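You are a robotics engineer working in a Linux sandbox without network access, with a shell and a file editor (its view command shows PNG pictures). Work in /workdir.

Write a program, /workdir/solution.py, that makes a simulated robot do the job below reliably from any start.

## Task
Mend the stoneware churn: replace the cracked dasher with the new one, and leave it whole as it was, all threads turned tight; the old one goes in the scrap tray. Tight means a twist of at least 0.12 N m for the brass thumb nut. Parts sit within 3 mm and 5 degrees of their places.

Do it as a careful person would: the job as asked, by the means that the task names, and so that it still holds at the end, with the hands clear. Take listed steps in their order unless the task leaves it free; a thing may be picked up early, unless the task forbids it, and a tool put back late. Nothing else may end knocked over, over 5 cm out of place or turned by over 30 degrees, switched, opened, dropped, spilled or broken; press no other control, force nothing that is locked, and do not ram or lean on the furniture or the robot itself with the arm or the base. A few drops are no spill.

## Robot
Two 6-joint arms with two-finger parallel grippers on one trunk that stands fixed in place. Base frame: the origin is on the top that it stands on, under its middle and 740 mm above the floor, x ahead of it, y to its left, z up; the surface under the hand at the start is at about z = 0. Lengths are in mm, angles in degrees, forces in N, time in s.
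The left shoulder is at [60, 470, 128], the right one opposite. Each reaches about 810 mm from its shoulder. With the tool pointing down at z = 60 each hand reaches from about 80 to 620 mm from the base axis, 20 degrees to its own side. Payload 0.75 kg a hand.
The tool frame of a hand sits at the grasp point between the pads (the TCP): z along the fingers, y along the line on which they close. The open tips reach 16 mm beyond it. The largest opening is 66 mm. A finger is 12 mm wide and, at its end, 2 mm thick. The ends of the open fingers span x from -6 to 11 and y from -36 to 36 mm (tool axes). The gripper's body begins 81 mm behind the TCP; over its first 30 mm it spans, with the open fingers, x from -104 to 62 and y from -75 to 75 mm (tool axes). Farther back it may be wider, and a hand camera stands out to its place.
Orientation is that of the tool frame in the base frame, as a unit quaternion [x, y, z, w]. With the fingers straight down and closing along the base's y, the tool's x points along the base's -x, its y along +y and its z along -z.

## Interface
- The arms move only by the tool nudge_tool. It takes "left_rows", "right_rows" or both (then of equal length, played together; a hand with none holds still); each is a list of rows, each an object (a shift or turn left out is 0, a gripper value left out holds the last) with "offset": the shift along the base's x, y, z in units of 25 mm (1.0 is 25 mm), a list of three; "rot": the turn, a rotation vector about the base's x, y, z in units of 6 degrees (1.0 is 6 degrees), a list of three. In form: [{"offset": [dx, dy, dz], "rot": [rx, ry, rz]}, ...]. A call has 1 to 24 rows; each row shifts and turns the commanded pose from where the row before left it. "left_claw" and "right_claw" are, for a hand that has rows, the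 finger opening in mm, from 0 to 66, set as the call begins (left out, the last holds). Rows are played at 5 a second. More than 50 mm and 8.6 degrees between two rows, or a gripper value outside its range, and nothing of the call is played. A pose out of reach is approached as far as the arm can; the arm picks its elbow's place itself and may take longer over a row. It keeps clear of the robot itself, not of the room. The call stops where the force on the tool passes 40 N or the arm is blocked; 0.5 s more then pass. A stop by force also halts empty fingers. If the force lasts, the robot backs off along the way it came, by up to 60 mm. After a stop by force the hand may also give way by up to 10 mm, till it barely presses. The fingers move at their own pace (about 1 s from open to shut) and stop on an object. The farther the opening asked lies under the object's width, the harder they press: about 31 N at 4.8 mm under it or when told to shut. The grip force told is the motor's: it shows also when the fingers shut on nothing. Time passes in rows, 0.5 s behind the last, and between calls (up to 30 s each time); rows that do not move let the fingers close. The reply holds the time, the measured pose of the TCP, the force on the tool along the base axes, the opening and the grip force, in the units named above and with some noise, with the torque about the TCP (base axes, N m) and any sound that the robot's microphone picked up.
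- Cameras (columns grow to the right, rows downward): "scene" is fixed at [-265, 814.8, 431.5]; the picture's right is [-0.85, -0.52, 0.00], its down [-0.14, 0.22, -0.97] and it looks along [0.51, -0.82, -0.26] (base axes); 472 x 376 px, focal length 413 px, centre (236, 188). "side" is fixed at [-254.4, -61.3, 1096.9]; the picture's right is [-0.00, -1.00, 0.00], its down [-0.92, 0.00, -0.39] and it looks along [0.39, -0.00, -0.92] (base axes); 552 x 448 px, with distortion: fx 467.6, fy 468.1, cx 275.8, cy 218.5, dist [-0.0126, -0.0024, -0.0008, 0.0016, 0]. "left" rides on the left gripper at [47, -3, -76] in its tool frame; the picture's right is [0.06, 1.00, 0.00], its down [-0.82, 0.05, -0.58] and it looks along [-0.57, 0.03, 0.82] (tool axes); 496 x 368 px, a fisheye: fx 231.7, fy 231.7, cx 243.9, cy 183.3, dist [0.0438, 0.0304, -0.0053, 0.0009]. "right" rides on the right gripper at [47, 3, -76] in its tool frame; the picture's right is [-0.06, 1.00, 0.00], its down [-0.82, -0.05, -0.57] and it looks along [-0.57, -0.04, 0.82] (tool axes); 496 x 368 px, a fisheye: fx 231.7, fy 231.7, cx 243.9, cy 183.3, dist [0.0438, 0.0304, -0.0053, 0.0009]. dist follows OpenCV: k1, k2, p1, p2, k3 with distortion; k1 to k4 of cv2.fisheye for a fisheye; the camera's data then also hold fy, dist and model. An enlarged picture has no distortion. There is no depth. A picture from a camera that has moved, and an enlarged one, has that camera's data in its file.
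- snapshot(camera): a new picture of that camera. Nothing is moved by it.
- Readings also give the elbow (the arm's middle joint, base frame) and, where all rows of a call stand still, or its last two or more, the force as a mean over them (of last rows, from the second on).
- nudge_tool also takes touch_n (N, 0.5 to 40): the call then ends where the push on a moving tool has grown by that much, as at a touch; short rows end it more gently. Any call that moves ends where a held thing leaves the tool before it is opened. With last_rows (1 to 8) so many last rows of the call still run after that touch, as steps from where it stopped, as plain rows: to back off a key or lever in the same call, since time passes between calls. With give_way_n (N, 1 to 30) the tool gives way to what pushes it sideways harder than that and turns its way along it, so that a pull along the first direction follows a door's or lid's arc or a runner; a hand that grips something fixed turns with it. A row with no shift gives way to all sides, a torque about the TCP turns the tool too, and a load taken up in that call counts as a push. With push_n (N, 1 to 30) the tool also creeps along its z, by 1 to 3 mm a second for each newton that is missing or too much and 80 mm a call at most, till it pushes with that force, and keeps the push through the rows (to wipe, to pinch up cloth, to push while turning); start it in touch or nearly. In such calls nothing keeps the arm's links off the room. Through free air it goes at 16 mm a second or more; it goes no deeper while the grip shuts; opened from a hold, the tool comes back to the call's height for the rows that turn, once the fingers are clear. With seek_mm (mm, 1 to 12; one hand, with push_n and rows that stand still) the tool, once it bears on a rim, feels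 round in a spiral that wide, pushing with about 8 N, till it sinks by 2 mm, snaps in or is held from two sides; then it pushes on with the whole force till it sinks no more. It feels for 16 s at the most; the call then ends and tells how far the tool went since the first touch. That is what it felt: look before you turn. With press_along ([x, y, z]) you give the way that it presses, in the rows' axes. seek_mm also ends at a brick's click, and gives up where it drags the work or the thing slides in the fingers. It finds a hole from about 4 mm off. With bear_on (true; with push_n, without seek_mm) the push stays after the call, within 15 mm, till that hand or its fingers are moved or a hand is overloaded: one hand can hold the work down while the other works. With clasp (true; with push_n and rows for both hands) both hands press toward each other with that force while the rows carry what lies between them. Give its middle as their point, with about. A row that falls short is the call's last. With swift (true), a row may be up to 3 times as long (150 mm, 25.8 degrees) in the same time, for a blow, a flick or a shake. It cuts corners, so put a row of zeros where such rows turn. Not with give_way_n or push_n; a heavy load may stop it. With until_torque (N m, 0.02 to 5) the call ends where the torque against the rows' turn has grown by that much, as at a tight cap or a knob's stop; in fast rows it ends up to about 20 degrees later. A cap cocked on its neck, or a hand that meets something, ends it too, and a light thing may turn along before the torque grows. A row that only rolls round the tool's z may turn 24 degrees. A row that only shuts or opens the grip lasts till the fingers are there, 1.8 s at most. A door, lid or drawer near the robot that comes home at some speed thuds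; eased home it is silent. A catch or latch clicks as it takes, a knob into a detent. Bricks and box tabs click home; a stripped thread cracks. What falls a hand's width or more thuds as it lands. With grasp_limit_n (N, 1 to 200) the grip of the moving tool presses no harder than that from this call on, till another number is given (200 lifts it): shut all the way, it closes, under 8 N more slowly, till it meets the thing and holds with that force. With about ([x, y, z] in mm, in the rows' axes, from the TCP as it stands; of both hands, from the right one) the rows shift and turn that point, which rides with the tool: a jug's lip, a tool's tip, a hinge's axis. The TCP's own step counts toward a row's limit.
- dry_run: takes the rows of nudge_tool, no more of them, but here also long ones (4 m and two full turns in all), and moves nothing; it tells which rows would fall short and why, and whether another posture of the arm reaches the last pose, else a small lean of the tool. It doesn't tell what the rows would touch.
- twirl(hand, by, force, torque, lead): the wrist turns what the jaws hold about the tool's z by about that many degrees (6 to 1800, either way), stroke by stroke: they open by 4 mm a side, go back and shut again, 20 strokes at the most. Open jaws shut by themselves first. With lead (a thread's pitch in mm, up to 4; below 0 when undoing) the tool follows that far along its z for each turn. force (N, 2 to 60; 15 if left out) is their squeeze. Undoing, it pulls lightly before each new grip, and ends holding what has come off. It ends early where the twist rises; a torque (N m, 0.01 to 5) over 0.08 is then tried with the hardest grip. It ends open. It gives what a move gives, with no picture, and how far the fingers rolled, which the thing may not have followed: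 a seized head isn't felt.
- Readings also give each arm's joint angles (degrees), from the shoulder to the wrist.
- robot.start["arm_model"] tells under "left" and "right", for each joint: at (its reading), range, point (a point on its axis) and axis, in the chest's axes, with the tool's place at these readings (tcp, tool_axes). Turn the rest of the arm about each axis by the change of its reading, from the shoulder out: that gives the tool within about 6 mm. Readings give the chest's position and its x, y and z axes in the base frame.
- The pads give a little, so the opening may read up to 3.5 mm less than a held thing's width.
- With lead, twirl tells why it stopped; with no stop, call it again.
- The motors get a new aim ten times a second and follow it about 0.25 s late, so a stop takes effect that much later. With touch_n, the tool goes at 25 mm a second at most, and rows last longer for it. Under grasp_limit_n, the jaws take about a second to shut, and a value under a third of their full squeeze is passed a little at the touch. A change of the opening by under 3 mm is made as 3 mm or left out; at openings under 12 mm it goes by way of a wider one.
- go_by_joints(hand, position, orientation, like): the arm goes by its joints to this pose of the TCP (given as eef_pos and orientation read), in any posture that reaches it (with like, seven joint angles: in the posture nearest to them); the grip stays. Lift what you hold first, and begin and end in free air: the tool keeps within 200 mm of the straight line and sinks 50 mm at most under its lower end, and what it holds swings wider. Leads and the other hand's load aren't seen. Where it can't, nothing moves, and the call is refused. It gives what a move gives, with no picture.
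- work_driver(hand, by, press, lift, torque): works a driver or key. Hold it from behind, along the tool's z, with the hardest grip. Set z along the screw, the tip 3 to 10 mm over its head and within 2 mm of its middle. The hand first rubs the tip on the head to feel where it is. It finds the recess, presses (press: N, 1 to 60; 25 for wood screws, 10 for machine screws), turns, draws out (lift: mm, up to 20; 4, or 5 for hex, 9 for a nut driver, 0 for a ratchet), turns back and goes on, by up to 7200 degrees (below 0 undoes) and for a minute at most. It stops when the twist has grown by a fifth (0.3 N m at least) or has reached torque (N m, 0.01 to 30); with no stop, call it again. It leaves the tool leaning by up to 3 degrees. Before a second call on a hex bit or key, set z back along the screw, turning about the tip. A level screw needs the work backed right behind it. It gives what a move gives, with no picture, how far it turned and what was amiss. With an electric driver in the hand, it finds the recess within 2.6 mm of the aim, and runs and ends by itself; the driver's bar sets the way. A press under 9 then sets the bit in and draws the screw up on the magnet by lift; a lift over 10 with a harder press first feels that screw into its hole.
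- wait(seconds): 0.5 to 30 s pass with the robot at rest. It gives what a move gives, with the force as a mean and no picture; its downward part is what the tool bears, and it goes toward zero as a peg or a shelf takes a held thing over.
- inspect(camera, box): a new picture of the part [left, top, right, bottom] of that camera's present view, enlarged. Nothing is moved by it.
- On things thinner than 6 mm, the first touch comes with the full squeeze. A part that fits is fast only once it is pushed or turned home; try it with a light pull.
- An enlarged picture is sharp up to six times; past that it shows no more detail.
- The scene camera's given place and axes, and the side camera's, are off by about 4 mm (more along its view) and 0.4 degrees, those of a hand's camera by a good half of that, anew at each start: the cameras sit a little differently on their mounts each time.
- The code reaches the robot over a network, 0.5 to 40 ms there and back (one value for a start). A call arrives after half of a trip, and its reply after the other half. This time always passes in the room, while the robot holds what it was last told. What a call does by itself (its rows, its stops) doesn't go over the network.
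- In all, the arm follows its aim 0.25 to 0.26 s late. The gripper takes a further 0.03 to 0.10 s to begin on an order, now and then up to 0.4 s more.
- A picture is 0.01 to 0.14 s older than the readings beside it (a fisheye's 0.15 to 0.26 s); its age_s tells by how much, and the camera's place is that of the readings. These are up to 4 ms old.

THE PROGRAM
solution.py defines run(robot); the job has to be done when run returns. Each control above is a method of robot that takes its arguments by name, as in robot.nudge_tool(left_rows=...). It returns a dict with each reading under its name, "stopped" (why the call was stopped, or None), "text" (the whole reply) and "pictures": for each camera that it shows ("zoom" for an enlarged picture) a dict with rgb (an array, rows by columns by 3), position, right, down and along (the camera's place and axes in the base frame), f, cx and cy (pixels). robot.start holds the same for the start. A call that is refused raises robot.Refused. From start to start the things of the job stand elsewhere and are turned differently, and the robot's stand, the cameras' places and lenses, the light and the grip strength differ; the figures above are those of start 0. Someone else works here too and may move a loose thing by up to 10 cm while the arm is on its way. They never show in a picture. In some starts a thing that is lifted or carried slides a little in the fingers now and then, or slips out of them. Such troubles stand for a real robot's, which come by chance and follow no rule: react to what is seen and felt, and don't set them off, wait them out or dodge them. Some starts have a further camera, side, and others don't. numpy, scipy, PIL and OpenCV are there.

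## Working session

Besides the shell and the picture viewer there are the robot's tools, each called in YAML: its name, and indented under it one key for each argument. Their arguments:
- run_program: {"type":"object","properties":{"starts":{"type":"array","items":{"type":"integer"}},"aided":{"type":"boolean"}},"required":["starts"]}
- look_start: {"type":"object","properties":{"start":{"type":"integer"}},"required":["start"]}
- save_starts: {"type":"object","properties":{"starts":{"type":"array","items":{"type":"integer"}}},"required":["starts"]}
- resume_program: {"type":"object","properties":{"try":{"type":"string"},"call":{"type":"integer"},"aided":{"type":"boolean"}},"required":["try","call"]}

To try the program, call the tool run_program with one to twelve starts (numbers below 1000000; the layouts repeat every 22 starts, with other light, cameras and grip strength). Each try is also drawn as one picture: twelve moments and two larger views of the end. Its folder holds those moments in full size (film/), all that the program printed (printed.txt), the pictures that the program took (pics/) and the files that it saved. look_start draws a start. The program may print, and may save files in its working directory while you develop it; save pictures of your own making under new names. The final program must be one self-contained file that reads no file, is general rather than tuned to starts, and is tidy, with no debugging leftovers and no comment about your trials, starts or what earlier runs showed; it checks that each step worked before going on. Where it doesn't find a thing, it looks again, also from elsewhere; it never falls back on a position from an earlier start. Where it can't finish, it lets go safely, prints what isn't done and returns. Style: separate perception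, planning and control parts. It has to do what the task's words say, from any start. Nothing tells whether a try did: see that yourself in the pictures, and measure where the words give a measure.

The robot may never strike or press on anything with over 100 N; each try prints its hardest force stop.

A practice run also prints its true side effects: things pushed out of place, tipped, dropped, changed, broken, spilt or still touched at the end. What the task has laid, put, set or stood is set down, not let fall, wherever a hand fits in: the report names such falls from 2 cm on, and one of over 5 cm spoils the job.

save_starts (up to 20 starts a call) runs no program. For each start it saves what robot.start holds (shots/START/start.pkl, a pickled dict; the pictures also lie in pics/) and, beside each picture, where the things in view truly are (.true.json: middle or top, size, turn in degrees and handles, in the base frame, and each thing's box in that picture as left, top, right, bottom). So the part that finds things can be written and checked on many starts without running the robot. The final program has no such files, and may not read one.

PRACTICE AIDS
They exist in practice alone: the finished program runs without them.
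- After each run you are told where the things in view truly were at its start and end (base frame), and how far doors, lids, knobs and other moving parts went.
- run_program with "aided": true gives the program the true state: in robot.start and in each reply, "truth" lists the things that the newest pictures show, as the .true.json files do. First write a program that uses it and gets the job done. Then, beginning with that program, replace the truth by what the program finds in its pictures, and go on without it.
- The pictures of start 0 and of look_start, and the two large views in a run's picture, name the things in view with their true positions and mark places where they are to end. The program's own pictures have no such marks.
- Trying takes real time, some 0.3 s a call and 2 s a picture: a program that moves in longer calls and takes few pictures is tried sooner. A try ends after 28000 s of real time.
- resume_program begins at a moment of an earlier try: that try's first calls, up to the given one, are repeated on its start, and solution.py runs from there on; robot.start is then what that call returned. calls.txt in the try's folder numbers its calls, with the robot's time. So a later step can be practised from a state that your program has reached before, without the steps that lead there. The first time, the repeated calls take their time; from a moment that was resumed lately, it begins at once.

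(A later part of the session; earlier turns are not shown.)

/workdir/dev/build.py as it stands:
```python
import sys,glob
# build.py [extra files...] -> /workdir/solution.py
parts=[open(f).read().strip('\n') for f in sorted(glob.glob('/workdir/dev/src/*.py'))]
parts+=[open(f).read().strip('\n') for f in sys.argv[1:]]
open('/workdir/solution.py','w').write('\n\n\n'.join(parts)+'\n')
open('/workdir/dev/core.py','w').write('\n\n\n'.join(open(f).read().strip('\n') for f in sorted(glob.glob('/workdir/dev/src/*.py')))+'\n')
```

run_program:
  starts: [108,109,110,111,112,113,114,115,116,117,118,119]

```text
start 108: the program ran to its end; ended at 630 s after 468 calls; force stops 0; side effects: none; picture: runs/083_start108/film.png
truly, at the start (base frame, mm): stoneware churn middle [177.0, 88.0, 77.0], turned -106.0 degrees; new dasher middle [148.0, -96.0, 56.0], turned 167.0 degrees; wooden churn lid middle [177.0, 88.0, 114.0], turned -106.0 degrees; red churn crank middle [170.0, 63.0, 149.0], turned -106.0 degrees; brass thumb nut middle [177.0, 88.0, 148.0], turned -106.0 degrees; crock scrap top [203.0, -277.0, 4.0], turned -95.0 degrees; leaflet middle [412.0, -11.0, 133.0], turned -91.0 degrees; scrap tray middle [203.0, -277.0, 18.0], turned -95.0 degrees
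truly, at the end (base frame, mm): stoneware churn middle [179.0, 90.0, 77.0], turned -105.0 degrees; new dasher middle [179.0, 91.0, 86.0], turned -103.0 degrees; wooden churn lid middle [179.0, 90.0, 114.0], turned -106.0 degrees; red churn crank middle [173.0, 65.0, 149.0], turned -103.0 degrees; brass thumb nut middle [179.0, 90.0, 148.0], turned -29.0 degrees; cracked dasher middle [205.0, -276.0, 60.0], turned -140.0 degrees; crock scrap top [203.0, -277.0, 4.0], turned -95.0 degrees; scrap tray middle [203.0, -277.0, 18.0], turned -95.0 degrees
The churn is mended.

start 109: the program ran to its end; ended at 607 s after 459 calls; force stops 0; side effects: none; picture: runs/083_start109/film.png
truly, at the start (base frame, mm): stoneware churn middle [199.0, 78.0, 77.0], turned -69.0 degrees; new dasher middle [86.0, -183.0, 56.0], turned -74.0 degrees; wooden churn lid middle [199.0, 78.0, 114.0], turned -69.0 degrees; red churn crank middle [208.0, 53.0, 149.0], turned -69.0 degrees; brass thumb nut middle [199.0, 78.0, 148.0], turned -69.0 degrees; crock scrap top [283.0, -289.0, 4.0], turned -77.0 degrees; leaflet middle [453.0, 140.0, 133.0], turned -91.0 degrees; scrap tray middle [283.0, -289.0, 18.0], turned -77.0 degrees
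truly, at the end (base frame, mm): stoneware churn middle [197.0, 81.0, 77.0], turned -69.0 degrees; new dasher middle [197.0, 81.0, 86.0], turned -69.0 degrees; wooden churn lid middle [197.0, 81.0, 114.0], turned -70.0 degrees; red churn crank middle [206.0, 57.0, 149.0], turned -70.0 degrees; brass thumb nut middle [197.0, 81.0, 148.0], turned 9.0 degrees; cracked dasher middle [278.0, -291.0, 60.0], turned -107.0 degrees; crock scrap top [283.0, -289.0, 4.0], turned -77.0 degrees; scrap tray middle [283.0, -289.0, 18.0], turned -77.0 degrees; leaflet middle [453.0, 140.0, 133.0], turned -91.0 degrees
Setback: the tray has moved.
The churn is mended.

start 110: the program ran to its end; ended at 583 s after 447 calls; force stops 0; side effects: none; picture: runs/083_start110/film.png
truly, at the start (base frame, mm): stoneware churn middle [148.0, 242.0, 77.0], turned -92.0 degrees; new dasher middle [197.0, -1.0, 56.0], turned -63.0 degrees; wooden churn lid middle [148.0, 242.0, 114.0], turned -92.0 degrees; red churn crank middle [147.0, 216.0, 149.0], turned -92.0 degrees; brass thumb nut middle [148.0, 242.0, 148.0], turned -92.0 degrees; crock scrap top [103.0, -232.0, 4.0], turned -74.0 degrees; scrap tray middle [103.0, -232.0, 18.0], turned -74.0 degrees
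truly, at the end (base frame, mm): stoneware churn middle [147.0, 243.0, 77.0], turned -92.0 degrees; new dasher middle [148.0, 243.0, 86.0], turned -91.0 degrees; wooden churn lid middle [147.0, 243.0, 114.0], turned -92.0 degrees; red churn crank middle [146.0, 217.0, 149.0], turned -93.0 degrees; brass thumb nut middle [147.0, 242.0, 148.0], turned 5.0 degrees; cracked dasher middle [103.0, -232.0, 60.0], turned -118.0 degrees; crock scrap top [103.0, -232.0, 4.0], turned -74.0 degrees; scrap tray middle [103.0, -232.0, 18.0], turned -74.0 degrees
The churn is mended.

start 111: the program ran to its end; ended at 633 s after 496 calls; force stops 0; side effects: none; picture: runs/083_start111/film.png
truly, at the start (base frame, mm): stoneware churn middle [214.0, 99.0, 77.0], turned -96.0 degrees; new dasher middle [37.0, -135.0, 56.0], turned 46.0 degrees; wooden churn lid middle [214.0, 99.0, 114.0], turned -96.0 degrees; red churn crank middle [211.0, 73.0, 149.0], turned -96.0 degrees; brass thumb nut middle [214.0, 99.0, 148.0], turned -96.0 degrees; crock scrap top [227.0, -172.0, 4.0], turned -85.0 degrees; scrap tray middle [227.0, -172.0, 18.0], turned -85.0 degrees; leaflet middle [534.0, 63.0, 133.0], turned -94.0 degrees
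truly, at the end (base frame, mm): stoneware churn middle [221.0, 109.0, 77.0], turned -90.0 degrees; new dasher middle [221.0, 109.0, 86.0], turned 91.0 degrees; wooden churn lid middle [221.0, 109.0, 114.0], turned -86.0 degrees; red churn crank middle [221.0, 83.0, 149.0], turned -91.0 degrees; brass thumb nut middle [221.0, 109.0, 148.0], turned -75.0 degrees; cracked dasher middle [223.0, -165.0, 60.0], turned -100.0 degrees; crock scrap top [227.0, -172.0, 4.0], turned -85.0 degrees; scrap tray middle [227.0, -172.0, 18.0], turned -85.0 degrees
Setback: the tray has moved.
Setback: the tray has moved.
Setback: something is under the old dasher.
Setback: the tray has moved.
The churn is mended.

start 112: the program ran to its end; ended at 884 s after 656 calls; force stops 0; side effects: none; picture: runs/083_start112/film.png
truly, at the start (base frame, mm): stoneware churn middle [184.0, 65.0, 77.0], turned -19.0 degrees; new dasher middle [31.0, -269.0, 56.0], turned -153.0 degrees; wooden churn lid middle [184.0, 65.0, 114.0], turned -19.0 degrees; red churn crank middle [209.0, 56.0, 149.0], turned -19.0 degrees; brass thumb nut middle [184.0, 65.0, 148.0], turned -19.0 degrees; crock scrap top [246.0, -313.0, 4.0], turned -87.0 degrees; leaflet middle [489.0, 125.0, 133.0], turned -78.0 degrees; scrap tray middle [246.0, -313.0, 18.0], turned -87.0 degrees
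truly, at the end (base frame, mm): stoneware churn middle [179.0, 65.0, 77.0], turned -7.0 degrees; new dasher middle [178.0, 65.0, 86.0], turned 175.0 degrees; wooden churn lid middle [179.0, 65.0, 114.0], turned 6.0 degrees; red churn crank middle [205.0, 63.0, 149.0], turned -7.0 degrees; brass thumb nut middle [179.0, 65.0, 148.0], turned -34.0 degrees; cracked dasher middle [241.0, -304.0, 60.0], turned -42.0 degrees; crock scrap top [246.0, -313.0, 4.0], turned -87.0 degrees; scrap tray middle [246.0, -313.0, 18.0], turned -87.0 degrees; leaflet middle [489.0, 125.0, 133.0], turned -78.0 degrees
Setback: the fingers don't hold the nut.
Setback: the fingers don't hold the nut.
Setback: the tray has moved.
Setback: the hand was stopped on its way.
Setback: the hand was stopped.
The churn is mended.

start 113: the program ran to its end; ended at 628 s after 452 calls; force stops 0; side effects: none; picture: runs/083_start113/film.png
truly, at the start (base frame, mm): stoneware churn middle [216.0, 49.0, 77.0], turned -130.0 degrees; new dasher middle [81.0, -260.0, 56.0], turned 62.0 degrees; wooden churn lid middle [216.0, 49.0, 114.0], turned -130.0 degrees; red churn crank middle [199.0, 28.0, 149.0], turned -130.0 degrees; brass thumb nut middle [216.0, 49.0, 148.0], turned -130.0 degrees; crock scrap top [272.0, -216.0, 4.0], turned -77.0 degrees; scrap tray middle [272.0, -216.0, 18.0], turned -77.0 degrees; leaflet middle [495.0, 211.0, 133.0], turned -99.0 degrees
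truly, at the end (base frame, mm): stoneware churn middle [211.0, 50.0, 77.0], turned -133.0 degrees; new dasher middle [212.0, 50.0, 86.0], turned 47.0 degrees; wooden churn lid middle [211.0, 50.0, 114.0], turned -133.0 degrees; red churn crank middle [193.0, 31.0, 149.0], turned -135.0 degrees; brass thumb nut middle [211.0, 50.0, 148.0], turned -55.0 degrees; cracked dasher middle [269.0, -216.0, 60.0], turned -151.0 degrees; crock scrap top [272.0, -216.0, 4.0], turned -77.0 degrees; leaflet middle [495.0, 211.0, 133.0], turned -99.0 degrees; scrap tray middle [272.0, -216.0, 18.0], turned -77.0 degrees
Setback: the lid has moved.
The churn is mended.

start 114: the program ran to its end; ended at 612 s after 487 calls; force stops 0; side effects: none; picture: runs/083_start114/film.png
truly, at the start (base frame, mm): stoneware churn middle [189.0, -11.0, 77.0], turned -119.0 degrees; new dasher middle [13.0, -255.0, 56.0], turned -14.0 degrees; wooden churn lid middle [189.0, -11.0, 114.0], turned -119.0 degrees; red churn crank middle [176.0, -34.0, 149.0], turned -119.0 degrees; brass thumb nut middle [189.0, -11.0, 148.0], turned -119.0 degrees; crock scrap top [295.0, -293.0, 4.0], turned -59.0 degrees; scrap tray middle [295.0, -293.0, 18.0], turned -59.0 degrees
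truly, at the end (base frame, mm): stoneware churn middle [185.0, -13.0, 77.0], turned -116.0 degrees; new dasher middle [185.0, -13.0, 86.0], turned -113.0 degrees; wooden churn lid middle [185.0, -14.0, 114.0], turned -116.0 degrees; red churn crank middle [174.0, -37.0, 149.0], turned -116.0 degrees; brass thumb nut middle [185.0, -13.0, 148.0], turned -21.0 degrees; cracked dasher middle [294.0, -291.0, 60.0], turned 166.0 degrees; crock scrap top [295.0, -293.0, 4.0], turned -59.0 degrees; scrap tray middle [295.0, -293.0, 18.0], turned -59.0 degrees
The churn is mended.

start 115: the program ran to its end; ended at 577 s after 421 calls; force stops 0; side effects: none; picture: runs/083_start115/film.png
truly, at the start (base frame, mm): stoneware churn middle [258.0, 7.0, 77.0], turned -112.0 degrees; new dasher middle [59.0, -173.0, 56.0], turned 128.0 degrees; wooden churn lid middle [258.0, 7.0, 114.0], turned -112.0 degrees; red churn crank middle [249.0, -18.0, 149.0], turned -112.0 degrees; brass thumb nut middle [258.0, 7.0, 148.0], turned -112.0 degrees; crock scrap top [274.0, -250.0, 4.0], turned -108.0 degrees; scrap tray middle [274.0, -250.0, 18.0], turned -108.0 degrees; leaflet middle [497.0, 127.0, 133.0], turned -90.0 degrees
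truly, at the end (base frame, mm): stoneware churn middle [257.0, 9.0, 77.0], turned -112.0 degrees; new dasher middle [257.0, 8.0, 86.0], turned 69.0 degrees; wooden churn lid middle [257.0, 8.0, 114.0], turned -113.0 degrees; red churn crank middle [248.0, -16.0, 149.0], turned -111.0 degrees; brass thumb nut middle [257.0, 9.0, 148.0], turned -25.0 degrees; cracked dasher middle [273.0, -250.0, 60.0], turned -154.0 degrees; crock scrap top [274.0, -250.0, 4.0], turned -108.0 degrees; scrap tray middle [274.0, -250.0, 18.0], turned -108.0 degrees; leaflet middle [497.0, 127.0, 133.0], turned -90.0 degrees
The churn is mended.

start 116: the program ran to its end; ended at 685 s after 526 calls; force stops 0; side effects: none; picture: runs/083_start116/film.png
truly, at the start (base frame, mm): stoneware churn middle [97.0, 177.0, 77.0], turned -146.0 degrees; new dasher middle [0.0, -232.0, 56.0], turned 46.0 degrees; wooden churn lid middle [97.0, 177.0, 114.0], turned -146.0 degrees; red churn crank middle [75.0, 162.0, 149.0], turned -146.0 degrees; brass thumb nut middle [97.0, 177.0, 148.0], turned -146.0 degrees; crock scrap top [200.0, -216.0, 4.0], turned -122.0 degrees; leaflet middle [391.0, 140.0, 133.0], turned -102.0 degrees; scrap tray middle [200.0, -216.0, 18.0], turned -122.0 degrees
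truly, at the end (base frame, mm): stoneware churn middle [93.0, 181.0, 77.0], turned -149.0 degrees; new dasher middle [93.0, 180.0, 86.0], turned 33.0 degrees; wooden churn lid middle [92.0, 180.0, 114.0], turned -149.0 degrees; red churn crank middle [71.0, 166.0, 149.0], turned -148.0 degrees; brass thumb nut middle [93.0, 181.0, 148.0], turned -84.0 degrees; cracked dasher middle [199.0, -215.0, 60.0], turned -167.0 degrees; crock scrap top [200.0, -216.0, 4.0], turned -122.0 degrees; leaflet middle [391.0, 140.0, 133.0], turned -102.0 degrees; scrap tray middle [200.0, -216.0, 18.0], turned -122.0 degrees
Setback: the nut doesn't show where it was.
The churn is mended.

start 117: the program ran to its end; ended at 685 s after 522 calls; force stops 0; side effects: none; picture: runs/083_start117/film.png
truly, at the start (base frame, mm): stoneware churn middle [218.0, 118.0, 77.0], turned -60.0 degrees; new dasher middle [-3.0, -199.0, 56.0], turned -86.0 degrees; wooden churn lid middle [218.0, 118.0, 114.0], turned -60.0 degrees; red churn crank middle [232.0, 95.0, 149.0], turned -60.0 degrees; brass thumb nut middle [218.0, 118.0, 148.0], turned -60.0 degrees; crock scrap top [167.0, -213.0, 4.0], turned -98.0 degrees; leaflet middle [463.0, 119.0, 133.0], turned -89.0 degrees; scrap tray middle [167.0, -213.0, 18.0], turned -98.0 degrees
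truly, at the end (base frame, mm): stoneware churn middle [218.0, 119.0, 77.0], turned -60.0 degrees; new dasher middle [218.0, 119.0, 86.0], turned -56.0 degrees; wooden churn lid middle [218.0, 118.0, 114.0], turned -60.0 degrees; red churn crank middle [232.0, 96.0, 149.0], turned -59.0 degrees; brass thumb nut middle [218.0, 119.0, 148.0], turned 10.0 degrees; cracked dasher middle [183.0, -211.0, 60.0], turned -53.0 degrees; crock scrap top [167.0, -212.0, 4.0], turned -98.0 degrees; leaflet middle [463.0, 119.0, 133.0], turned -89.0 degrees; scrap tray middle [167.0, -212.0, 18.0], turned -98.0 degrees
Setback: the hand was stopped on its way.
The churn is mended.

start 118: the program ran to its end; ended at 617 s after 454 calls; force stops 0; side effects: none; picture: runs/083_start118/film.png
truly, at the start (base frame, mm): stoneware churn middle [208.0, 70.0, 77.0], turned -62.0 degrees; new dasher middle [39.0, -247.0, 56.0], turned 108.0 degrees; wooden churn lid middle [208.0, 70.0, 114.0], turned -62.0 degrees; red churn crank middle [221.0, 46.0, 149.0], turned -62.0 degrees; brass thumb nut middle [208.0, 70.0, 148.0], turned -62.0 degrees; crock scrap top [242.0, -155.0, 4.0], turned -91.0 degrees; scrap tray middle [242.0, -155.0, 18.0], turned -91.0 degrees; leaflet middle [477.0, -33.0, 133.0], turned -97.0 degrees
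truly, at the end (base frame, mm): stoneware churn middle [208.0, 73.0, 77.0], turned -61.0 degrees; new dasher middle [208.0, 73.0, 86.0], turned 122.0 degrees; wooden churn lid middle [209.0, 73.0, 114.0], turned -60.0 degrees; red churn crank middle [222.0, 51.0, 149.0], turned -60.0 degrees; brass thumb nut middle [208.0, 73.0, 148.0], turned 51.0 degrees; cracked dasher middle [242.0, -153.0, 60.0], turned -45.0 degrees; crock scrap top [242.0, -155.0, 4.0], turned -91.0 degrees; scrap tray middle [242.0, -155.0, 18.0], turned -91.0 degrees
Setback: the hand can't bring the new dasher to its place.
The churn is mended.

start 119: the program ran to its end; ended at 597 s after 434 calls; force stops 0; side effects: none; picture: runs/083_start119/film.png
truly, at the start (base frame, mm): stoneware churn middle [215.0, 8.0, 77.0], turned -101.0 degrees; new dasher middle [37.0, -141.0, 56.0], turned -98.0 degrees; wooden churn lid middle [215.0, 8.0, 114.0], turned -101.0 degrees; red churn crank middle [210.0, -18.0, 149.0], turned -101.0 degrees; brass thumb nut middle [215.0, 8.0, 148.0], turned -101.0 degrees; crock scrap top [236.0, -295.0, 4.0], turned -88.0 degrees; leaflet middle [508.0, -178.0, 133.0], turned -85.0 degrees; scrap tray middle [236.0, -295.0, 18.0], turned -88.0 degrees
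truly, at the end (base frame, mm): stoneware churn middle [213.0, 13.0, 77.0], turned -102.0 degrees; new dasher middle [213.0, 13.0, 86.0], turned -99.0 degrees; wooden churn lid middle [213.0, 13.0, 114.0], turned -103.0 degrees; red churn crank middle [208.0, -13.0, 149.0], turned -101.0 degrees; brass thumb nut middle [213.0, 13.0, 148.0], turned -78.0 degrees; cracked dasher middle [239.0, -295.0, 60.0], turned -132.0 degrees; crock scrap top [236.0, -295.0, 4.0], turned -88.0 degrees; scrap tray middle [236.0, -295.0, 18.0], turned -88.0 degrees; leaflet middle [508.0, -178.0, 133.0], turned -85.0 degrees
The churn is mended.
```

```bash
cd /workdir; ls runs/083_start112; head -5 runs/083_start112/calls.txt | cut -c1-300; for r in 111 112 117; do echo == $r; grep -n -i -E 'stopp|go_by|reach' runs/083_start$r/calls.txt | cut -c1-260; done
```

```text
calls.txt
film
film.png
pics
printed.txt
solution.py
1 0.8 s go_by_joints
2 5.4 s nudge_tool
3 6.2 s go_by_joints
4 9.3 s nudge_tool
5 13.3 s nudge_tool
== 111
1:1 0.8 s go_by_joints
3:3 4.9 s go_by_joints
490:490 626.3 s go_by_joints
== 112
1:1 0.8 s go_by_joints
3:3 6.2 s go_by_joints
85:85 175.1 s go_by_joints
102:102 198.5 s go_by_joints
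305:305 428.4 s go_by_joints
341:341 514.1 s go_by_joints
636:636 862.3 s go_by_joints
== 117
1:1 0.8 s go_by_joints
3:3 4.6 s go_by_joints
138:138 227.4 s go_by_joints
502:502 665.5 s go_by_joints
```

View /workdir/runs/083_start112/film.png

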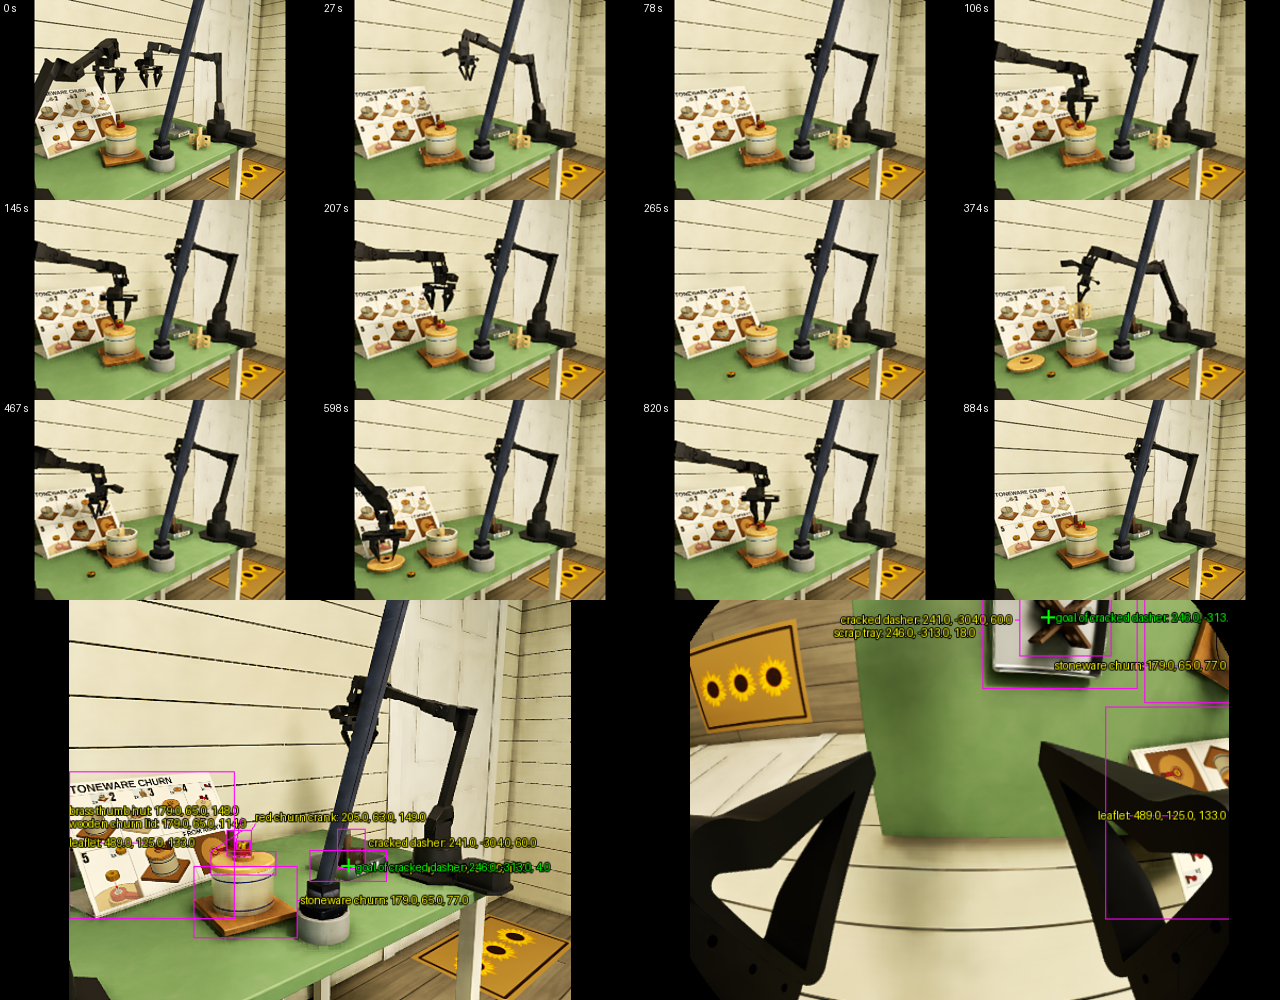

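```bash
cd /workdir/dev; cat src/40_scene.py; grep -n -i -A22 'def tray' src/25_parts.py src/20_shapes.py; grep -n '"tray"' src/25_parts.py
```

```text
# ============================================================================
# Perception: finding the things, and keeping track of them
# ============================================================================

TABLE_GREEN = np.array([0.77, 1.0, 0.58])
CELL = 5.0
GRID = np.stack(np.meshgrid(np.arange(-400, 720, CELL), np.arange(-750, 755, CELL), indexing="ij"), -1)


class Sight(NamedTuple):
    """A picture from a hand's camera, with the readings of that hand."""
    hand: str
    reading: np.ndarray
    opening: float
    view: View


class Scene:
    """Where all things are. A thing stands on the table, and is in the filter, or rides on the churn or in a hand."""
    BRINK = 40.0   # the strip along the table's edge that is left alone

    def __init__(self, world):
        self.world = world
        self.standing = []
        self.riding = {}    # name: carrier, and pose on it
        self.loose = set()  # riders that haven't been measured since they were moved
        self.fallen = set()  # parts that lie anyhow, until they have been stood up again
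        self.inverted = set()  # those of them that look upright, but are known to be upside down
        self.readings = {}  # the newest of each hand
        self.balance = {}   # for each camera, the gains that take out its colour cast
        self.room = self.table = None

    def pose(self, name):
        if name in HANDS:
            return self.world.tool(name, self.readings[name])
        if name in self.riding:
            carrier, offset = self.riding[name]
            return self.pose(carrier) @ offset
        return self.world.pose(name)

    def carrier(self, name):
        return self.riding.get(name, (None,))[0]

    def held(self, hand):
        return next((name for name in self.riding if self.carrier(name) == hand), None)

    def names(self):
        return self.standing + [name for name in self.riding if self.carrier(name) in (*HANDS, *self.standing)]

    def forget(self, name):
        self.riding.pop(name, None)
        self.standing = [other for other in self.standing if other != name]

    def stand(self, name, T, doubt):
        """Note a thing as standing level at about this pose."""
        self.forget(name)
        self.standing.append(name)
        self.fallen.discard(name)
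        self.inverted.discard(name)
        spin = doubt if KINDS[name].period else 0.01
        self.world.enter(name, upright(*T[:3, 3], yaw_of(T)), [doubt, doubt, 0.2, 0.1, 0.1, spin])

    def lie(self, name, T, doubt):
        """Note a part as fallen, at about this pose."""
        self.stand(name, T, doubt)
        self.fallen.add(name)
        self.world.enter(name, T, [doubt] * 5 + [doubt if KINDS[name].period else 0.01])

    def hold(self, name):
        kind = KINDS[name]
        return name in self.fallen and tilt_of(self.pose(name)) > 10 and kind.rescue or kind.hold

    def ride(self, name, carrier, offset, loose=True):
        self.forget(name)
        self.riding[name] = (carrier, offset)
        (self.loose.add if loose else self.loose.discard)(name)

    def shape(self, name):
        """The shape of a thing with those that ride on it; loose ones only hide it."""
        shape = Shape(KINDS[name].shape.rough).add(self.carrier(name) == "churn" and KINDS[name].top or KINDS[name].shape)
        for other, (carrier, offset) in self.riding.items():
            if carrier == name and other in self.loose:
                shape.solids += self.shape(other).placed(offset)
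            elif carrier == name:
                shape.add(self.shape(other), offset)
        return shape

    def camera(self, sight):
        return self.world.camera(sight.hand, sight.reading)

    def relative(self, sight, name):
        """The pose of a thing in the camera's frame."""
        if self.carrier(name) == sight.hand:
            return inv(self.world.pose(sight.hand + " camera")) @ self.riding[name][1]
        return inv(self.camera(sight)) @ self.pose(name)

    def blockers(self, sight, name):
        """What may hide a thing and its riders, in the camera's frame."""
        solids = finger_shadow(sight.opening).placed(inv(self.world.pose(sight.hand + " camera")))
        for other in self.names():
            if name not in (other, self.carrier(other)):
                solids += KINDS[other].shape.placed(self.relative(sight, other))
        return solids + ROBOT.placed(inv(self.camera(sight)))

    def showing(self, sight, name):
        """The points of a thing that should show, in the camera's frame, and their share of its outline."""
        T = self.relative(sight, name)
        points, _, _, seen = sight.view.visible(self.shape(name), T, self.blockers(sight, name))
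        return apply(T, points), seen

    def observe(self, sight, name):
        """Check a standing thing in a picture; this also refines its pose and the errors of the arm."""
        self.world.loosen(sight.hand, [0.01] * 6)
        self.world.loosen(name, [0.3, 0.3, 0, 0, 0, 0.3 * bool(KINDS[name].period)])
        fit = self.world.observe(sight, name, self.shape(name), self.blockers(sight, name))
        riders = {other for other in self.riding if self.carrier(other) == name}
        if fit.match > 0.45 and not fit.good and riders - self.loose:
            self.loose |= riders
            return self.observe(sight, name)
        return fit.good

    def slips(self, name):
        """How a part may be off on its carrier: a covariance, the poses that look nearly alike, and larger slips."""
        kind, (carrier, offset) = KINDS[name], self.riding[name]
        spin = 5 if kind.period else 0.01
        swing = 180 if (name, carrier) == ("crank", "churn") else 30 * bool(kind.period)
        turns = sorted(range(-swing, swing + 1, 6), key=abs)
        if carrier == "churn":
            poses = [inv(offset) @ upright(z=offset[2, 3] + z, yaw=yaw_of(offset) + yaw) @ frame(axes=turn((0, kind.droop, 0)))
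                     for z in (0, -3, 3)[:1 if kind.top else 3] for yaw in turns]
            return covariance(np.repeat(kind.play, (2, 1, 2)), spin), [np.eye(4)] + poses[:bool(kind.droop)], poses
        grip, hinge = frame(self.hold(name).point), offset[1, :3]
        moves = [*product([0], (2, -2, -6, -10), (0, -10, 10)), *product((-5, 5), (0, -5), [0])]
        return (turning_about(grip[:3, 3], covariance(1.5, 1.5, 2, 3, 3, spin)),
                [upright(yaw=yaw) for yaw in (0, 90)[:2 if kind.period == 90 else 1]],
                [grip @ frame(side * np.cross(hinge, UP) + z * UP, turn(tilt * hinge)) @ inv(grip) @ upright(yaw=yaw)
                 for side, z, tilt in moves for yaw in turns])

    def measure(self, sight, name):
        """Measure how a part sits on the churn or in the hand. Tells whether it shows."""
        shape, T, blockers = self.shape(name), self.relative(sight, name), self.blockers(sight, name)
        doubt, twins, slips = self.slips(name)

        def best(guesses):
            fits = []
            for guess in guesses:
                fits.append(sight.view.fit(shape, guess, doubt, blockers))
                if fits[-1].match > 0.85 and fits[-1].seen > 0.9 * fits[0].seen and len(fits) >= len(twins):
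                    break
            return max(fits, key=lambda fit: fit.merit)

        fit = best(T @ twin for twin in twins)
        if fit.match < 0.8:
            slipped = best(T @ slip for slip in slips).pose
            other = best(slipped @ twin for twin in twins)
            fit = other if other.merit > fit.merit + 0.06 else fit
        if norm(log6(inv(T) @ fit.pose)) > 3:
            fit = best([fit.pose])
        if fit.match > 0.6:
            carrier, offset = self.riding[name]
            hexagon_only = carrier == "churn" and KINDS[name].top
            self.ride(name, carrier, offset @ inv(T) @ (nearest_turn(fit.pose, T, 60) if hexagon_only else fit.pose), loose=False)
        return fit.match > 0.6

    def colours(self, sight):
        return sight.view.colours(self.balance[sight.hand])

    def bare_table(self, sight, name):
        """A map of where the picture should show the bare table, if it weren't for a thing and its riders."""
        cells, bare = GRID[::2, ::2], self.table[::2, ::2].copy()
        points = apply(inv(self.camera(sight)), at_height(cells[bare], 0))
        bare[bare] = ~hidden(points, np.zeros(3), self.blockers(sight, name))
        return cv2.resize(cv2.erode(np.float32(bare), np.ones((3, 3))), GRID.shape[1::-1])

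    def evidence(self, sight, layer, z=0.0, bare=None):
        """A layer of the picture, as a map at some height; it may be kept to where the bare table lies behind."""
        camera = self.camera(sight)
        points = apply(inv(camera), np.dstack([GRID, np.full(GRID.shape[:2], z)]))
        pixels = np.where(points[..., 2:] > 0, sight.view.pixels(points), -9)
        result = cv2.remap(layer, np.float32(pixels), None, cv2.INTER_LINEAR)
        if bare is not None:
            behind = camera[:2, 3] + (GRID - camera[:2, 3]) * camera[2, 3] / max(camera[2, 3] - z, 1)
            result *= cv2.remap(bare, np.float32((behind - GRID[0, 0])[..., ::-1] / CELL), None, cv2.INTER_LINEAR)
        return result

    def map_table(self, sights):
        """Note the table's colour, how far it reaches, and how much bare room there is round each cell of it."""
        for hand in HANDS:
            samples = np.vstack([sight.view.table_colours() for sight in sights if sight.hand == hand])
            self.balance[hand] = TABLE_GREEN / np.median(samples, 0)
        green = np.max([self.evidence(sight, self.colours(sight)["green"]) for sight in sights], 0) > 0.5
        low, high = np.percentile(GRID[depth_inside(green) > 30], [0.3, 99.7], axis=0)
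        self.table = ((GRID > low - 30) & (GRID < high + 30)).all(-1)
        self.room = np.minimum(depth_inside(green), depth_inside(self.table) - self.BRINK)

    def free_room(self, without=()):
        """For each cell, how far it lies from the robot's feet and from the things that stand about."""
        feet = np.abs(GRID) * (0, 1) + np.maximum(GRID, 60) * (1, 0)
        room = np.minimum(norm(GRID) - 48, np.where(GRID[..., 0] > -150, norm(feet - (60, 470)) - 100, 999))
        for name in self.standing:
            if name not in without:
                room = np.minimum(room, KINDS[name].distance(self.pose(name), GRID))
        return room

    def propose(self, sights, name, count):
        """The standing poses at which the colours of the pictures speak most for a thing."""
        kind, layers = KINDS[name], []
        views = [(sight, self.colours(sight), self.bare_table(sight, name)) for sight in sights]
        room = self.table * self.free_room((name, "tray") if name == "old dasher" else (name,))
        for colour, points in kind.marks:
            maps = np.array([self.evidence(sight, colours[colour], points[0, 2], bare) for sight, colours, bare in views])
            if colour == "green":
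                layers.append(np.where(np.abs(maps).max(0) > 0.5, 2 * np.maximum(maps.max(0), 0), np.float32(1)))
            else:
                maps = np.array([cv2.dilate(layer, np.ones((3, 3))) for layer in maps]) if kind.thin else maps
                layers.append(maps.sum(0) / np.maximum(np.abs(maps).sum(0), 1))
        yaws = np.arange(0, max(kind.period, 1), 5 if name == "leaflet" else 10)
        scores = np.array([sum(gather(layer, apply(upright(yaw=yaw), points)) for layer, (_, points) in zip(layers, kind.marks))
                           for yaw in yaws])
        scores[:, room < 0.2 * kind.radius] = 0
        poses = []
        while len(poses) < count and scores.max() > 0.35 * (len(layers) + 1):
            k, i, j = np.unravel_index(scores.argmax(), scores.shape)
            poses.append(upright(*GRID[i, j], 0, yaws[k]))
            similar = np.abs(wrap(yaws - yaws[k], max(kind.period, 1))) < (50 if kind.period == 90 else 30)
            scores[similar[:, None, None] & (norm(GRID - GRID[i, j]) < 0.4 * kind.radius + 10)] = 0
        return poses

    def traces(self, sights, name, count):
        """Where a fallen part may be, by its colour: on the table or, less likely, on the churn's board or on its top."""
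        kind, churn = KINDS[name], self.pose("churn")
        top, board = norm(GRID - churn[:2, 3]) < 62, KINDS["churn"].distance(churn, GRID) == 0
        shares = np.array([self.table & ~top, 0.2 * (board & ~top) * (kind.colour != "wood"), 0.4 * top])
        disc, heights = patch(ring(0.8 * kind.size, 12), 0, 0.2), np.array([0, 15, 118]) + 0.6 * kind.size
        scores = np.zeros(shares.shape)
        for sight in sights:
            colours = self.colours(sight)
            layer, plain = (np.maximum(colours[colour], 0) for colour in (kind.colour, "red" if name == "crank" else "wood"))
            maps = [self.evidence(sight, plain, heights[0], self.bare_table(sight, name)),
                    *(self.evidence(sight, layer, z) for z in heights[1:])]
            scores += shares * [gather(evidence, disc) for evidence in maps]
        places = []
        while len(places) < count and scores.max() > 0.06:
            k, i, j = np.unravel_index(scores.argmax(), scores.shape)
            places.append(frame(np.r_[GRID[i, j], heights[k]] - kind.middle))
            scores[k, top if k == 2 else norm(GRID - GRID[i, j]) < 1.5 * kind.size] = 0
        return places

    def best_fit(self, sight, name, guesses, doubt):
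        """The best of the fits that start from some poses; None if too little shows."""
        shape, blockers, to_camera = self.shape(name), self.blockers(sight, name), inv(self.camera(sight))
        fits = [sight.view.fit(shape, to_camera @ T, doubt, blockers) for T in guesses]
        fits = sorted((fit for fit in fits if fit.seen > 0.35), key=lambda fit: -fit.match)[:6]
        fits = [sight.view.fit(shape, fit.pose, doubt / 4, blockers) for fit in fits]
        return max((fit for fit in fits if fit.seen > 0.45), key=lambda fit: fit.match, default=None)

    def detect(self, sight, name):
        """The fit of a thing standing anywhere in a picture, or None. Its place is found first, then its turn."""
        period, places, fit = KINDS[name].period, self.propose([sight], name, 3), None
        doubt = covariance(6, 6, 5, 1.7, 1.7, 6 if period else 0.01)
        for step in ({90: 15, 180: 45}.get(period, 360), 15):
            yaws = range(0, {0: 1, 90: 90}.get(period, 360), step)
            fit = self.best_fit(sight, name, [T @ upright(yaw=yaw) for T in places for yaw in yaws], doubt)
            if fit is None:
                return None
            places = [self.camera(sight) @ fit.pose]
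        return fit if fit.sure else None

    def find_on_churn(self, sight, name):
        """Search a picture for a part on its seat, or caught above it and askew, and note how it sits."""
        kind, churn = KINDS[name], self.pose("churn")
        heights = [kind.seat] if kind.top else np.arange(kind.seat, ROD_TOP, 6)
        guesses = [churn @ upright(z=z, yaw=yaw) @ frame(axes=turn((0, tilt, 0)))
                   for z in heights for tilt in (0, 13, 26) if tilt == 0 or z > kind.seat
                   for yaw in range(0, 360, 20 if kind.period else 60 if tilt else 360)]
        self.ride(name, "churn", upright(z=kind.seat))
        fit = self.best_fit(sight, name, guesses, covariance(2.5, 2.5, 3, 5, 5, 7 if kind.period else 0.01))
        if fit is None or not fit.sure:
            self.forget(name)
            return False
        self.ride(name, "churn", inv(churn) @ self.camera(sight) @ fit.pose)
        self.fallen -= {name} - self.inverted
        return True

    def likenesses(self, sight, name, doubt):
        """Some poses near the noted place of a part, turned in any way, at which it matches a picture."""
        kind, blockers, camera = KINDS[name], self.blockers(sight, name), self.camera(sight)
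        pivot, level = frame(kind.middle), inv(camera) @ frame(apply(self.pose(name), kind.middle))
        guesses, fits = [level @ T @ inv(pivot) for T in attitudes(kind.tilts, kind.period)], []
        for step in (1, 1, 0.5, 0):
            fits = leaders(fits + [sight.view.fit(kind.shape, T, doubt, blockers) for T in guesses], kind)
            changes = np.vstack([np.eye(6), -np.eye(6)]) * np.repeat((0.4 * kind.size, 16), 3) * step
            guesses = [fit.pose @ pivot @ exp6(change) @ inv(pivot) for fit in fits for change in changes]
        return [camera @ fit.pose for fit in fits]

    def find_fallen(self, sights, name):
        """Search some pictures for a part near its noted place, and note the pose that suits all of them."""
        kind = KINDS[name]
        spin = 1 if kind.period else 0.01
        wide = turning_about(kind.middle, covariance([0.2 * kind.size] * 3, 8, 8, 8 * spin))
        slack = turning_about(kind.middle, covariance([0.5] * 3, 1, 1, spin))
        views = [(sight.view, self.camera(sight), self.blockers(sight, name)) for sight in sights]

        def tried(T):
            doubt, fits = wide, []
            for view, camera, blockers in 3 * views:
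                fits.append(view.fit(kind.shape, inv(camera) @ T, doubt, blockers))
                T, doubt = camera @ fits[-1].pose, fits[-1].doubt + slack
            match, seen = np.array([(fit.match, fit.seen) for fit in fits[-len(views):]]).T
            return match @ seen / max(seen.sum(), 1.5), T

        options = [tried(T) for sight in sights for T in self.likenesses(sight, name, wide)]
        match, T = max(options, key=lambda option: option[0], default=(0, None))
        if match < 0.7:
            self.forget(name)
            return False
        self.lie(name, T, 3)
        for sight in sights:
            self.observe(sight, name)
        T = self.pose(name)
        if tilt_of(T) < 5 and abs(T[2, 3] - TRAY_FLOOR * self.in_tray(T)) < 6:
            self.stand(name, upright(*T[:2, 3], TRAY_FLOOR * self.in_tray(T), yaw_of(T)), 3)
        return True

    def find(self, sight, name):
        """Search a picture for a thing, wherever it stands, and note its pose."""
        fit = self.detect(sight, name)
        if fit is None:
            return False
        T = self.camera(sight) @ fit.pose
        if name in self.standing:
            T = nearest_turn(T, self.pose(name), KINDS[name].period)
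        if name == "tray":   # its edges are too alike to tell its distance, or to learn the errors of the arm from it
            eye, middle = self.camera(sight)[:3, 3], apply(T, 25 * UP)
            middle = eye + (middle - eye) * (eye[2] - 25) / (eye[2] - middle[2])
            self.stand(name, upright(*middle[:2], 0, yaw_of(T)), 5)
            return True
        place = upright(*T[:2, 3], TRAY_FLOOR * self.in_tray(T), yaw_of(T))
        if name not in self.standing or not self.world.learn(sight, name, fit):
            self.stand(name, place, 50)
            self.world.learn(sight, name, fit)
        return self.observe(sight, name)

    def spot(self, sight, name):
        """Look for a standing thing in a picture, first where it was."""
        return (name in self.standing and name != "tray" and self.observe(sight, name)
                or name not in self.fallen and self.find(sight, name))

    def in_tray(self, T):
        return "tray" in self.standing and apart(T, self.pose("tray")) < 45

    def over_churn(self, T):
        return apart(T, self.pose("churn")) < 80

    def height(self, name):
        """How far a part on the churn is above its seat."""
        return self.riding[name][1][2, 3] - KINDS[name].seat

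    def seated(self, name, above=0.0):
        """Whether a part is on the rod, and no higher than this above its seat."""
        if self.carrier(name) != "churn":
            return False
        offset = self.riding[name][1]
        return self.height(name) < above + 2.5 and norm(offset[:2, 3]) < 4.5 and tilt_of(offset) < 10


def attitudes(most_tilt, period, step=30):
    """Evenly spread turns of a body that looks the same after some turn about its axis."""
    return [upright(yaw=towards) @ frame(axes=turn((0, tilt, 0))) @ upright(yaw=spin)
            for tilt in range(0, most_tilt + 1, step) for spin in range(0, max(period, 1), step)
            for towards in np.linspace(0, 360, int(360 / step * np.sin(np.radians(tilt))) + 1, endpoint=False)]


def leaders(fits, kind, count=6):
    """The best fits of a thing that lie some way apart."""
    best, points = [], kind.shape.edges[::9, :3]
    for fit in sorted((fit for fit in fits if fit.seen > 0.4), key=lambda fit: -fit.match):
        gaps = [norm(apply(fit.pose, points) - apply(other.pose, points)).mean() for other in best]
        if len(best) < count and min(gaps, default=np.inf) > 0.25 * kind.size:
            best.append(fit)
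    return best


def depth_inside(mask):
    """For each cell of a map, how far it lies inside a region."""
    return CELL * cv2.distanceTransform(np.pad(np.uint8(mask), 1), cv2.DIST_L2, 5)[1:-1, 1:-1]


def gather(layer, points):
    """For each cell of a map, the map's mean over some points round that cell."""
    cells = np.round(points[:, :2] / CELL).astype(int)
    half = np.abs(cells).max()
    kernel = np.zeros((2 * half + 1,) * 2, np.float32)
    np.add.at(kernel, tuple((cells + half).T), 1 / len(points))
    return cv2.filter2D(layer, -1, kernel, borderType=cv2.BORDER_CONSTANT)
src/25_parts.py:69:def tray_shape():
src/25_parts.py-70-    """Only its outside shows reliably, since it is of bright metal."""
src/25_parts.py-71-    shape = Shape().prism(rect(-85, 85, -75, 75), 1, 35, along=14, up=0, bottom=0.3)
src/25_parts.py-72-    shape.solids = []
src/25_parts.py-73-    for k, (out, side) in enumerate([(85, 75), (75, 85)] * 2):
src/25_parts.py-74-        shape.add(Shape().prism(rect(out - 3, out, -side, side), 1, 35, along=0, up=0), upright(yaw=90 * k))
src/25_parts.py-75-    return shape
src/25_parts.py-76-
src/25_parts.py-77-
src/25_parts.py-78-def leaflet_shape():
src/25_parts.py-79-    near, far = ([(x, -97, 0), (x, -1, 265), (x, 1, 265), (x, 97, 0)] for x in (-210, 210))
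src/25_parts.py-80-    return Shape().wedge(near, far, [16, 0, 16, 0], [30, 30, 0, 30]).wedge(far, near, [16, 0, 16, 0])
src/25_parts.py-81-
src/25_parts.py-82-
src/25_parts.py-83-def robot_shape():
src/25_parts.py-84-    """The mast, and the feet of both arms."""
src/25_parts.py-85-    shape = Shape().lathe([(0, 0), (48, 0), (48, 70)], rungs=0)
src/25_parts.py-86-    shape.wedge(at_height(rect(-35, 30, -28, 28), 60), at_height(rect(-230, -150, -28, 28), 600))
src/25_parts.py-87-    for y in (-470, 470):
src/25_parts.py-88-        shape.lathe([(0, 0), (105, 0), (105, 25)], at=(60, y), rungs=0).lathe([(0, 0), (65, 0), (65, 150)], at=(60, y), rungs=0)
src/25_parts.py-89-        shape.prism(rect(-140, 60, y - 55, y + 55), 0, 80, along=0, up=0)
src/25_parts.py-90-    return shape
src/25_parts.py-91-
168:    "tray": Kind(tray_shape(), (85, 75), 180, [
```

```bash
cd /workdir/dev; python build.py dbg.py tape.py
```

```text
(no output)
```

run_program:
  starts: [109,111,112,117]

```text
start 109: the program ran to its end; ended at 615 s after 456 calls; force stops 0; side effects: none; picture: runs/084_start109/film.png
truly, at the start (base frame, mm): stoneware churn middle [199.0, 78.0, 77.0], turned -69.0 degrees; new dasher middle [86.0, -183.0, 56.0], turned -74.0 degrees; wooden churn lid middle [199.0, 78.0, 114.0], turned -69.0 degrees; red churn crank middle [208.0, 53.0, 149.0], turned -69.0 degrees; brass thumb nut middle [199.0, 78.0, 148.0], turned -69.0 degrees; crock scrap top [283.0, -289.0, 4.0], turned -77.0 degrees; leaflet middle [453.0, 140.0, 133.0], turned -91.0 degrees; scrap tray middle [283.0, -289.0, 18.0], turned -77.0 degrees
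truly, at the end (base frame, mm): stoneware churn middle [192.0, 83.0, 77.0], turned -73.0 degrees; new dasher middle [193.0, 84.0, 86.0], turned -73.0 degrees; wooden churn lid middle [193.0, 83.0, 114.0], turned -73.0 degrees; red churn crank middle [200.0, 58.0, 149.0], turned -75.0 degrees; brass thumb nut middle [192.0, 83.0, 148.0], turned -8.0 degrees; cracked dasher middle [285.0, -291.0, 60.0], turned -123.0 degrees; crock scrap top [283.0, -289.0, 4.0], turned -77.0 degrees; scrap tray middle [283.0, -289.0, 18.0], turned -77.0 degrees; leaflet middle [453.0, 140.0, 133.0], turned -91.0 degrees
The churn is mended.

start 111: the program ran to its end; ended at 760 s after 525 calls; force stops 0; side effects: none; picture: runs/084_start111/film.png
truly, at the start (base frame, mm): stoneware churn middle [214.0, 99.0, 77.0], turned -96.0 degrees; new dasher middle [37.0, -135.0, 56.0], turned 46.0 degrees; wooden churn lid middle [214.0, 99.0, 114.0], turned -96.0 degrees; red churn crank middle [211.0, 73.0, 149.0], turned -96.0 degrees; brass thumb nut middle [214.0, 99.0, 148.0], turned -96.0 degrees; crock scrap top [227.0, -172.0, 4.0], turned -85.0 degrees; scrap tray middle [227.0, -172.0, 18.0], turned -85.0 degrees; leaflet middle [534.0, 63.0, 133.0], turned -94.0 degrees
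truly, at the end (base frame, mm): stoneware churn middle [218.0, 105.0, 77.0], turned -91.0 degrees; new dasher middle [218.0, 105.0, 86.0], turned 92.0 degrees; wooden churn lid middle [218.0, 106.0, 114.0], turned -91.0 degrees; red churn crank middle [218.0, 79.0, 149.0], turned -90.0 degrees; brass thumb nut middle [218.0, 105.0, 148.0], turned -60.0 degrees; cracked dasher middle [237.0, -171.0, 60.0], turned -115.0 degrees; crock scrap top [227.0, -172.0, 4.0], turned -85.0 degrees; scrap tray middle [227.0, -172.0, 18.0], turned -85.0 degrees
Setback: something is under the old dasher.
Setback: the tray has moved.
Setback: the fingers don't hold the new dasher.
Setback: the nut has moved.
The churn is mended.

start 112: the program ran to its end; ended at 612 s after 459 calls; force stops 0; side effects: none; picture: runs/084_start112/film.png
truly, at the start (base frame, mm): stoneware churn middle [184.0, 65.0, 77.0], turned -19.0 degrees; new dasher middle [31.0, -269.0, 56.0], turned -153.0 degrees; wooden churn lid middle [184.0, 65.0, 114.0], turned -19.0 degrees; red churn crank middle [209.0, 56.0, 149.0], turned -19.0 degrees; brass thumb nut middle [184.0, 65.0, 148.0], turned -19.0 degrees; crock scrap top [246.0, -313.0, 4.0], turned -87.0 degrees; leaflet middle [489.0, 125.0, 133.0], turned -78.0 degrees; scrap tray middle [246.0, -313.0, 18.0], turned -87.0 degrees
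truly, at the end (base frame, mm): stoneware churn middle [184.0, 65.0, 77.0], turned -19.0 degrees; new dasher middle [184.0, 65.0, 86.0], turned 160.0 degrees; wooden churn lid middle [185.0, 65.0, 114.0], turned -18.0 degrees; red churn crank middle [209.0, 56.0, 149.0], turned -21.0 degrees; brass thumb nut middle [184.0, 65.0, 148.0], turned -10.0 degrees; cracked dasher middle [239.0, -320.0, 60.0], turned -58.0 degrees; crock scrap top [246.0, -313.0, 4.0], turned -87.0 degrees; scrap tray middle [246.0, -313.0, 18.0], turned -87.0 degrees; leaflet middle [489.0, 125.0, 133.0], turned -78.0 degrees
The churn is mended.

start 117: the program ran to its end; ended at 658 s after 528 calls; force stops 0; side effects: none; picture: runs/084_start117/film.png
truly, at the start (base frame, mm): stoneware churn middle [218.0, 118.0, 77.0], turned -60.0 degrees; new dasher middle [-3.0, -199.0, 56.0], turned -86.0 degrees; wooden churn lid middle [218.0, 118.0, 114.0], turned -60.0 degrees; red churn crank middle [232.0, 95.0, 149.0], turned -60.0 degrees; brass thumb nut middle [218.0, 118.0, 148.0], turned -60.0 degrees; crock scrap top [167.0, -213.0, 4.0], turned -98.0 degrees; leaflet middle [463.0, 119.0, 133.0], turned -89.0 degrees; scrap tray middle [167.0, -213.0, 18.0], turned -98.0 degrees
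truly, at the end (base frame, mm): stoneware churn middle [215.0, 120.0, 77.0], turned -61.0 degrees; new dasher middle [215.0, 121.0, 86.0], turned -60.0 degrees; wooden churn lid middle [215.0, 120.0, 114.0], turned -52.0 degrees; red churn crank middle [228.0, 98.0, 149.0], turned -60.0 degrees; brass thumb nut middle [215.0, 120.0, 148.0], turned 44.0 degrees; cracked dasher middle [171.0, -210.0, 60.0], turned -53.0 degrees; crock scrap top [167.0, -212.0, 4.0], turned -98.0 degrees; leaflet middle [463.0, 119.0, 133.0], turned -89.0 degrees; scrap tray middle [167.0, -212.0, 18.0], turned -98.0 degrees
Setback: the hand was stopped.
The churn is mended.
```

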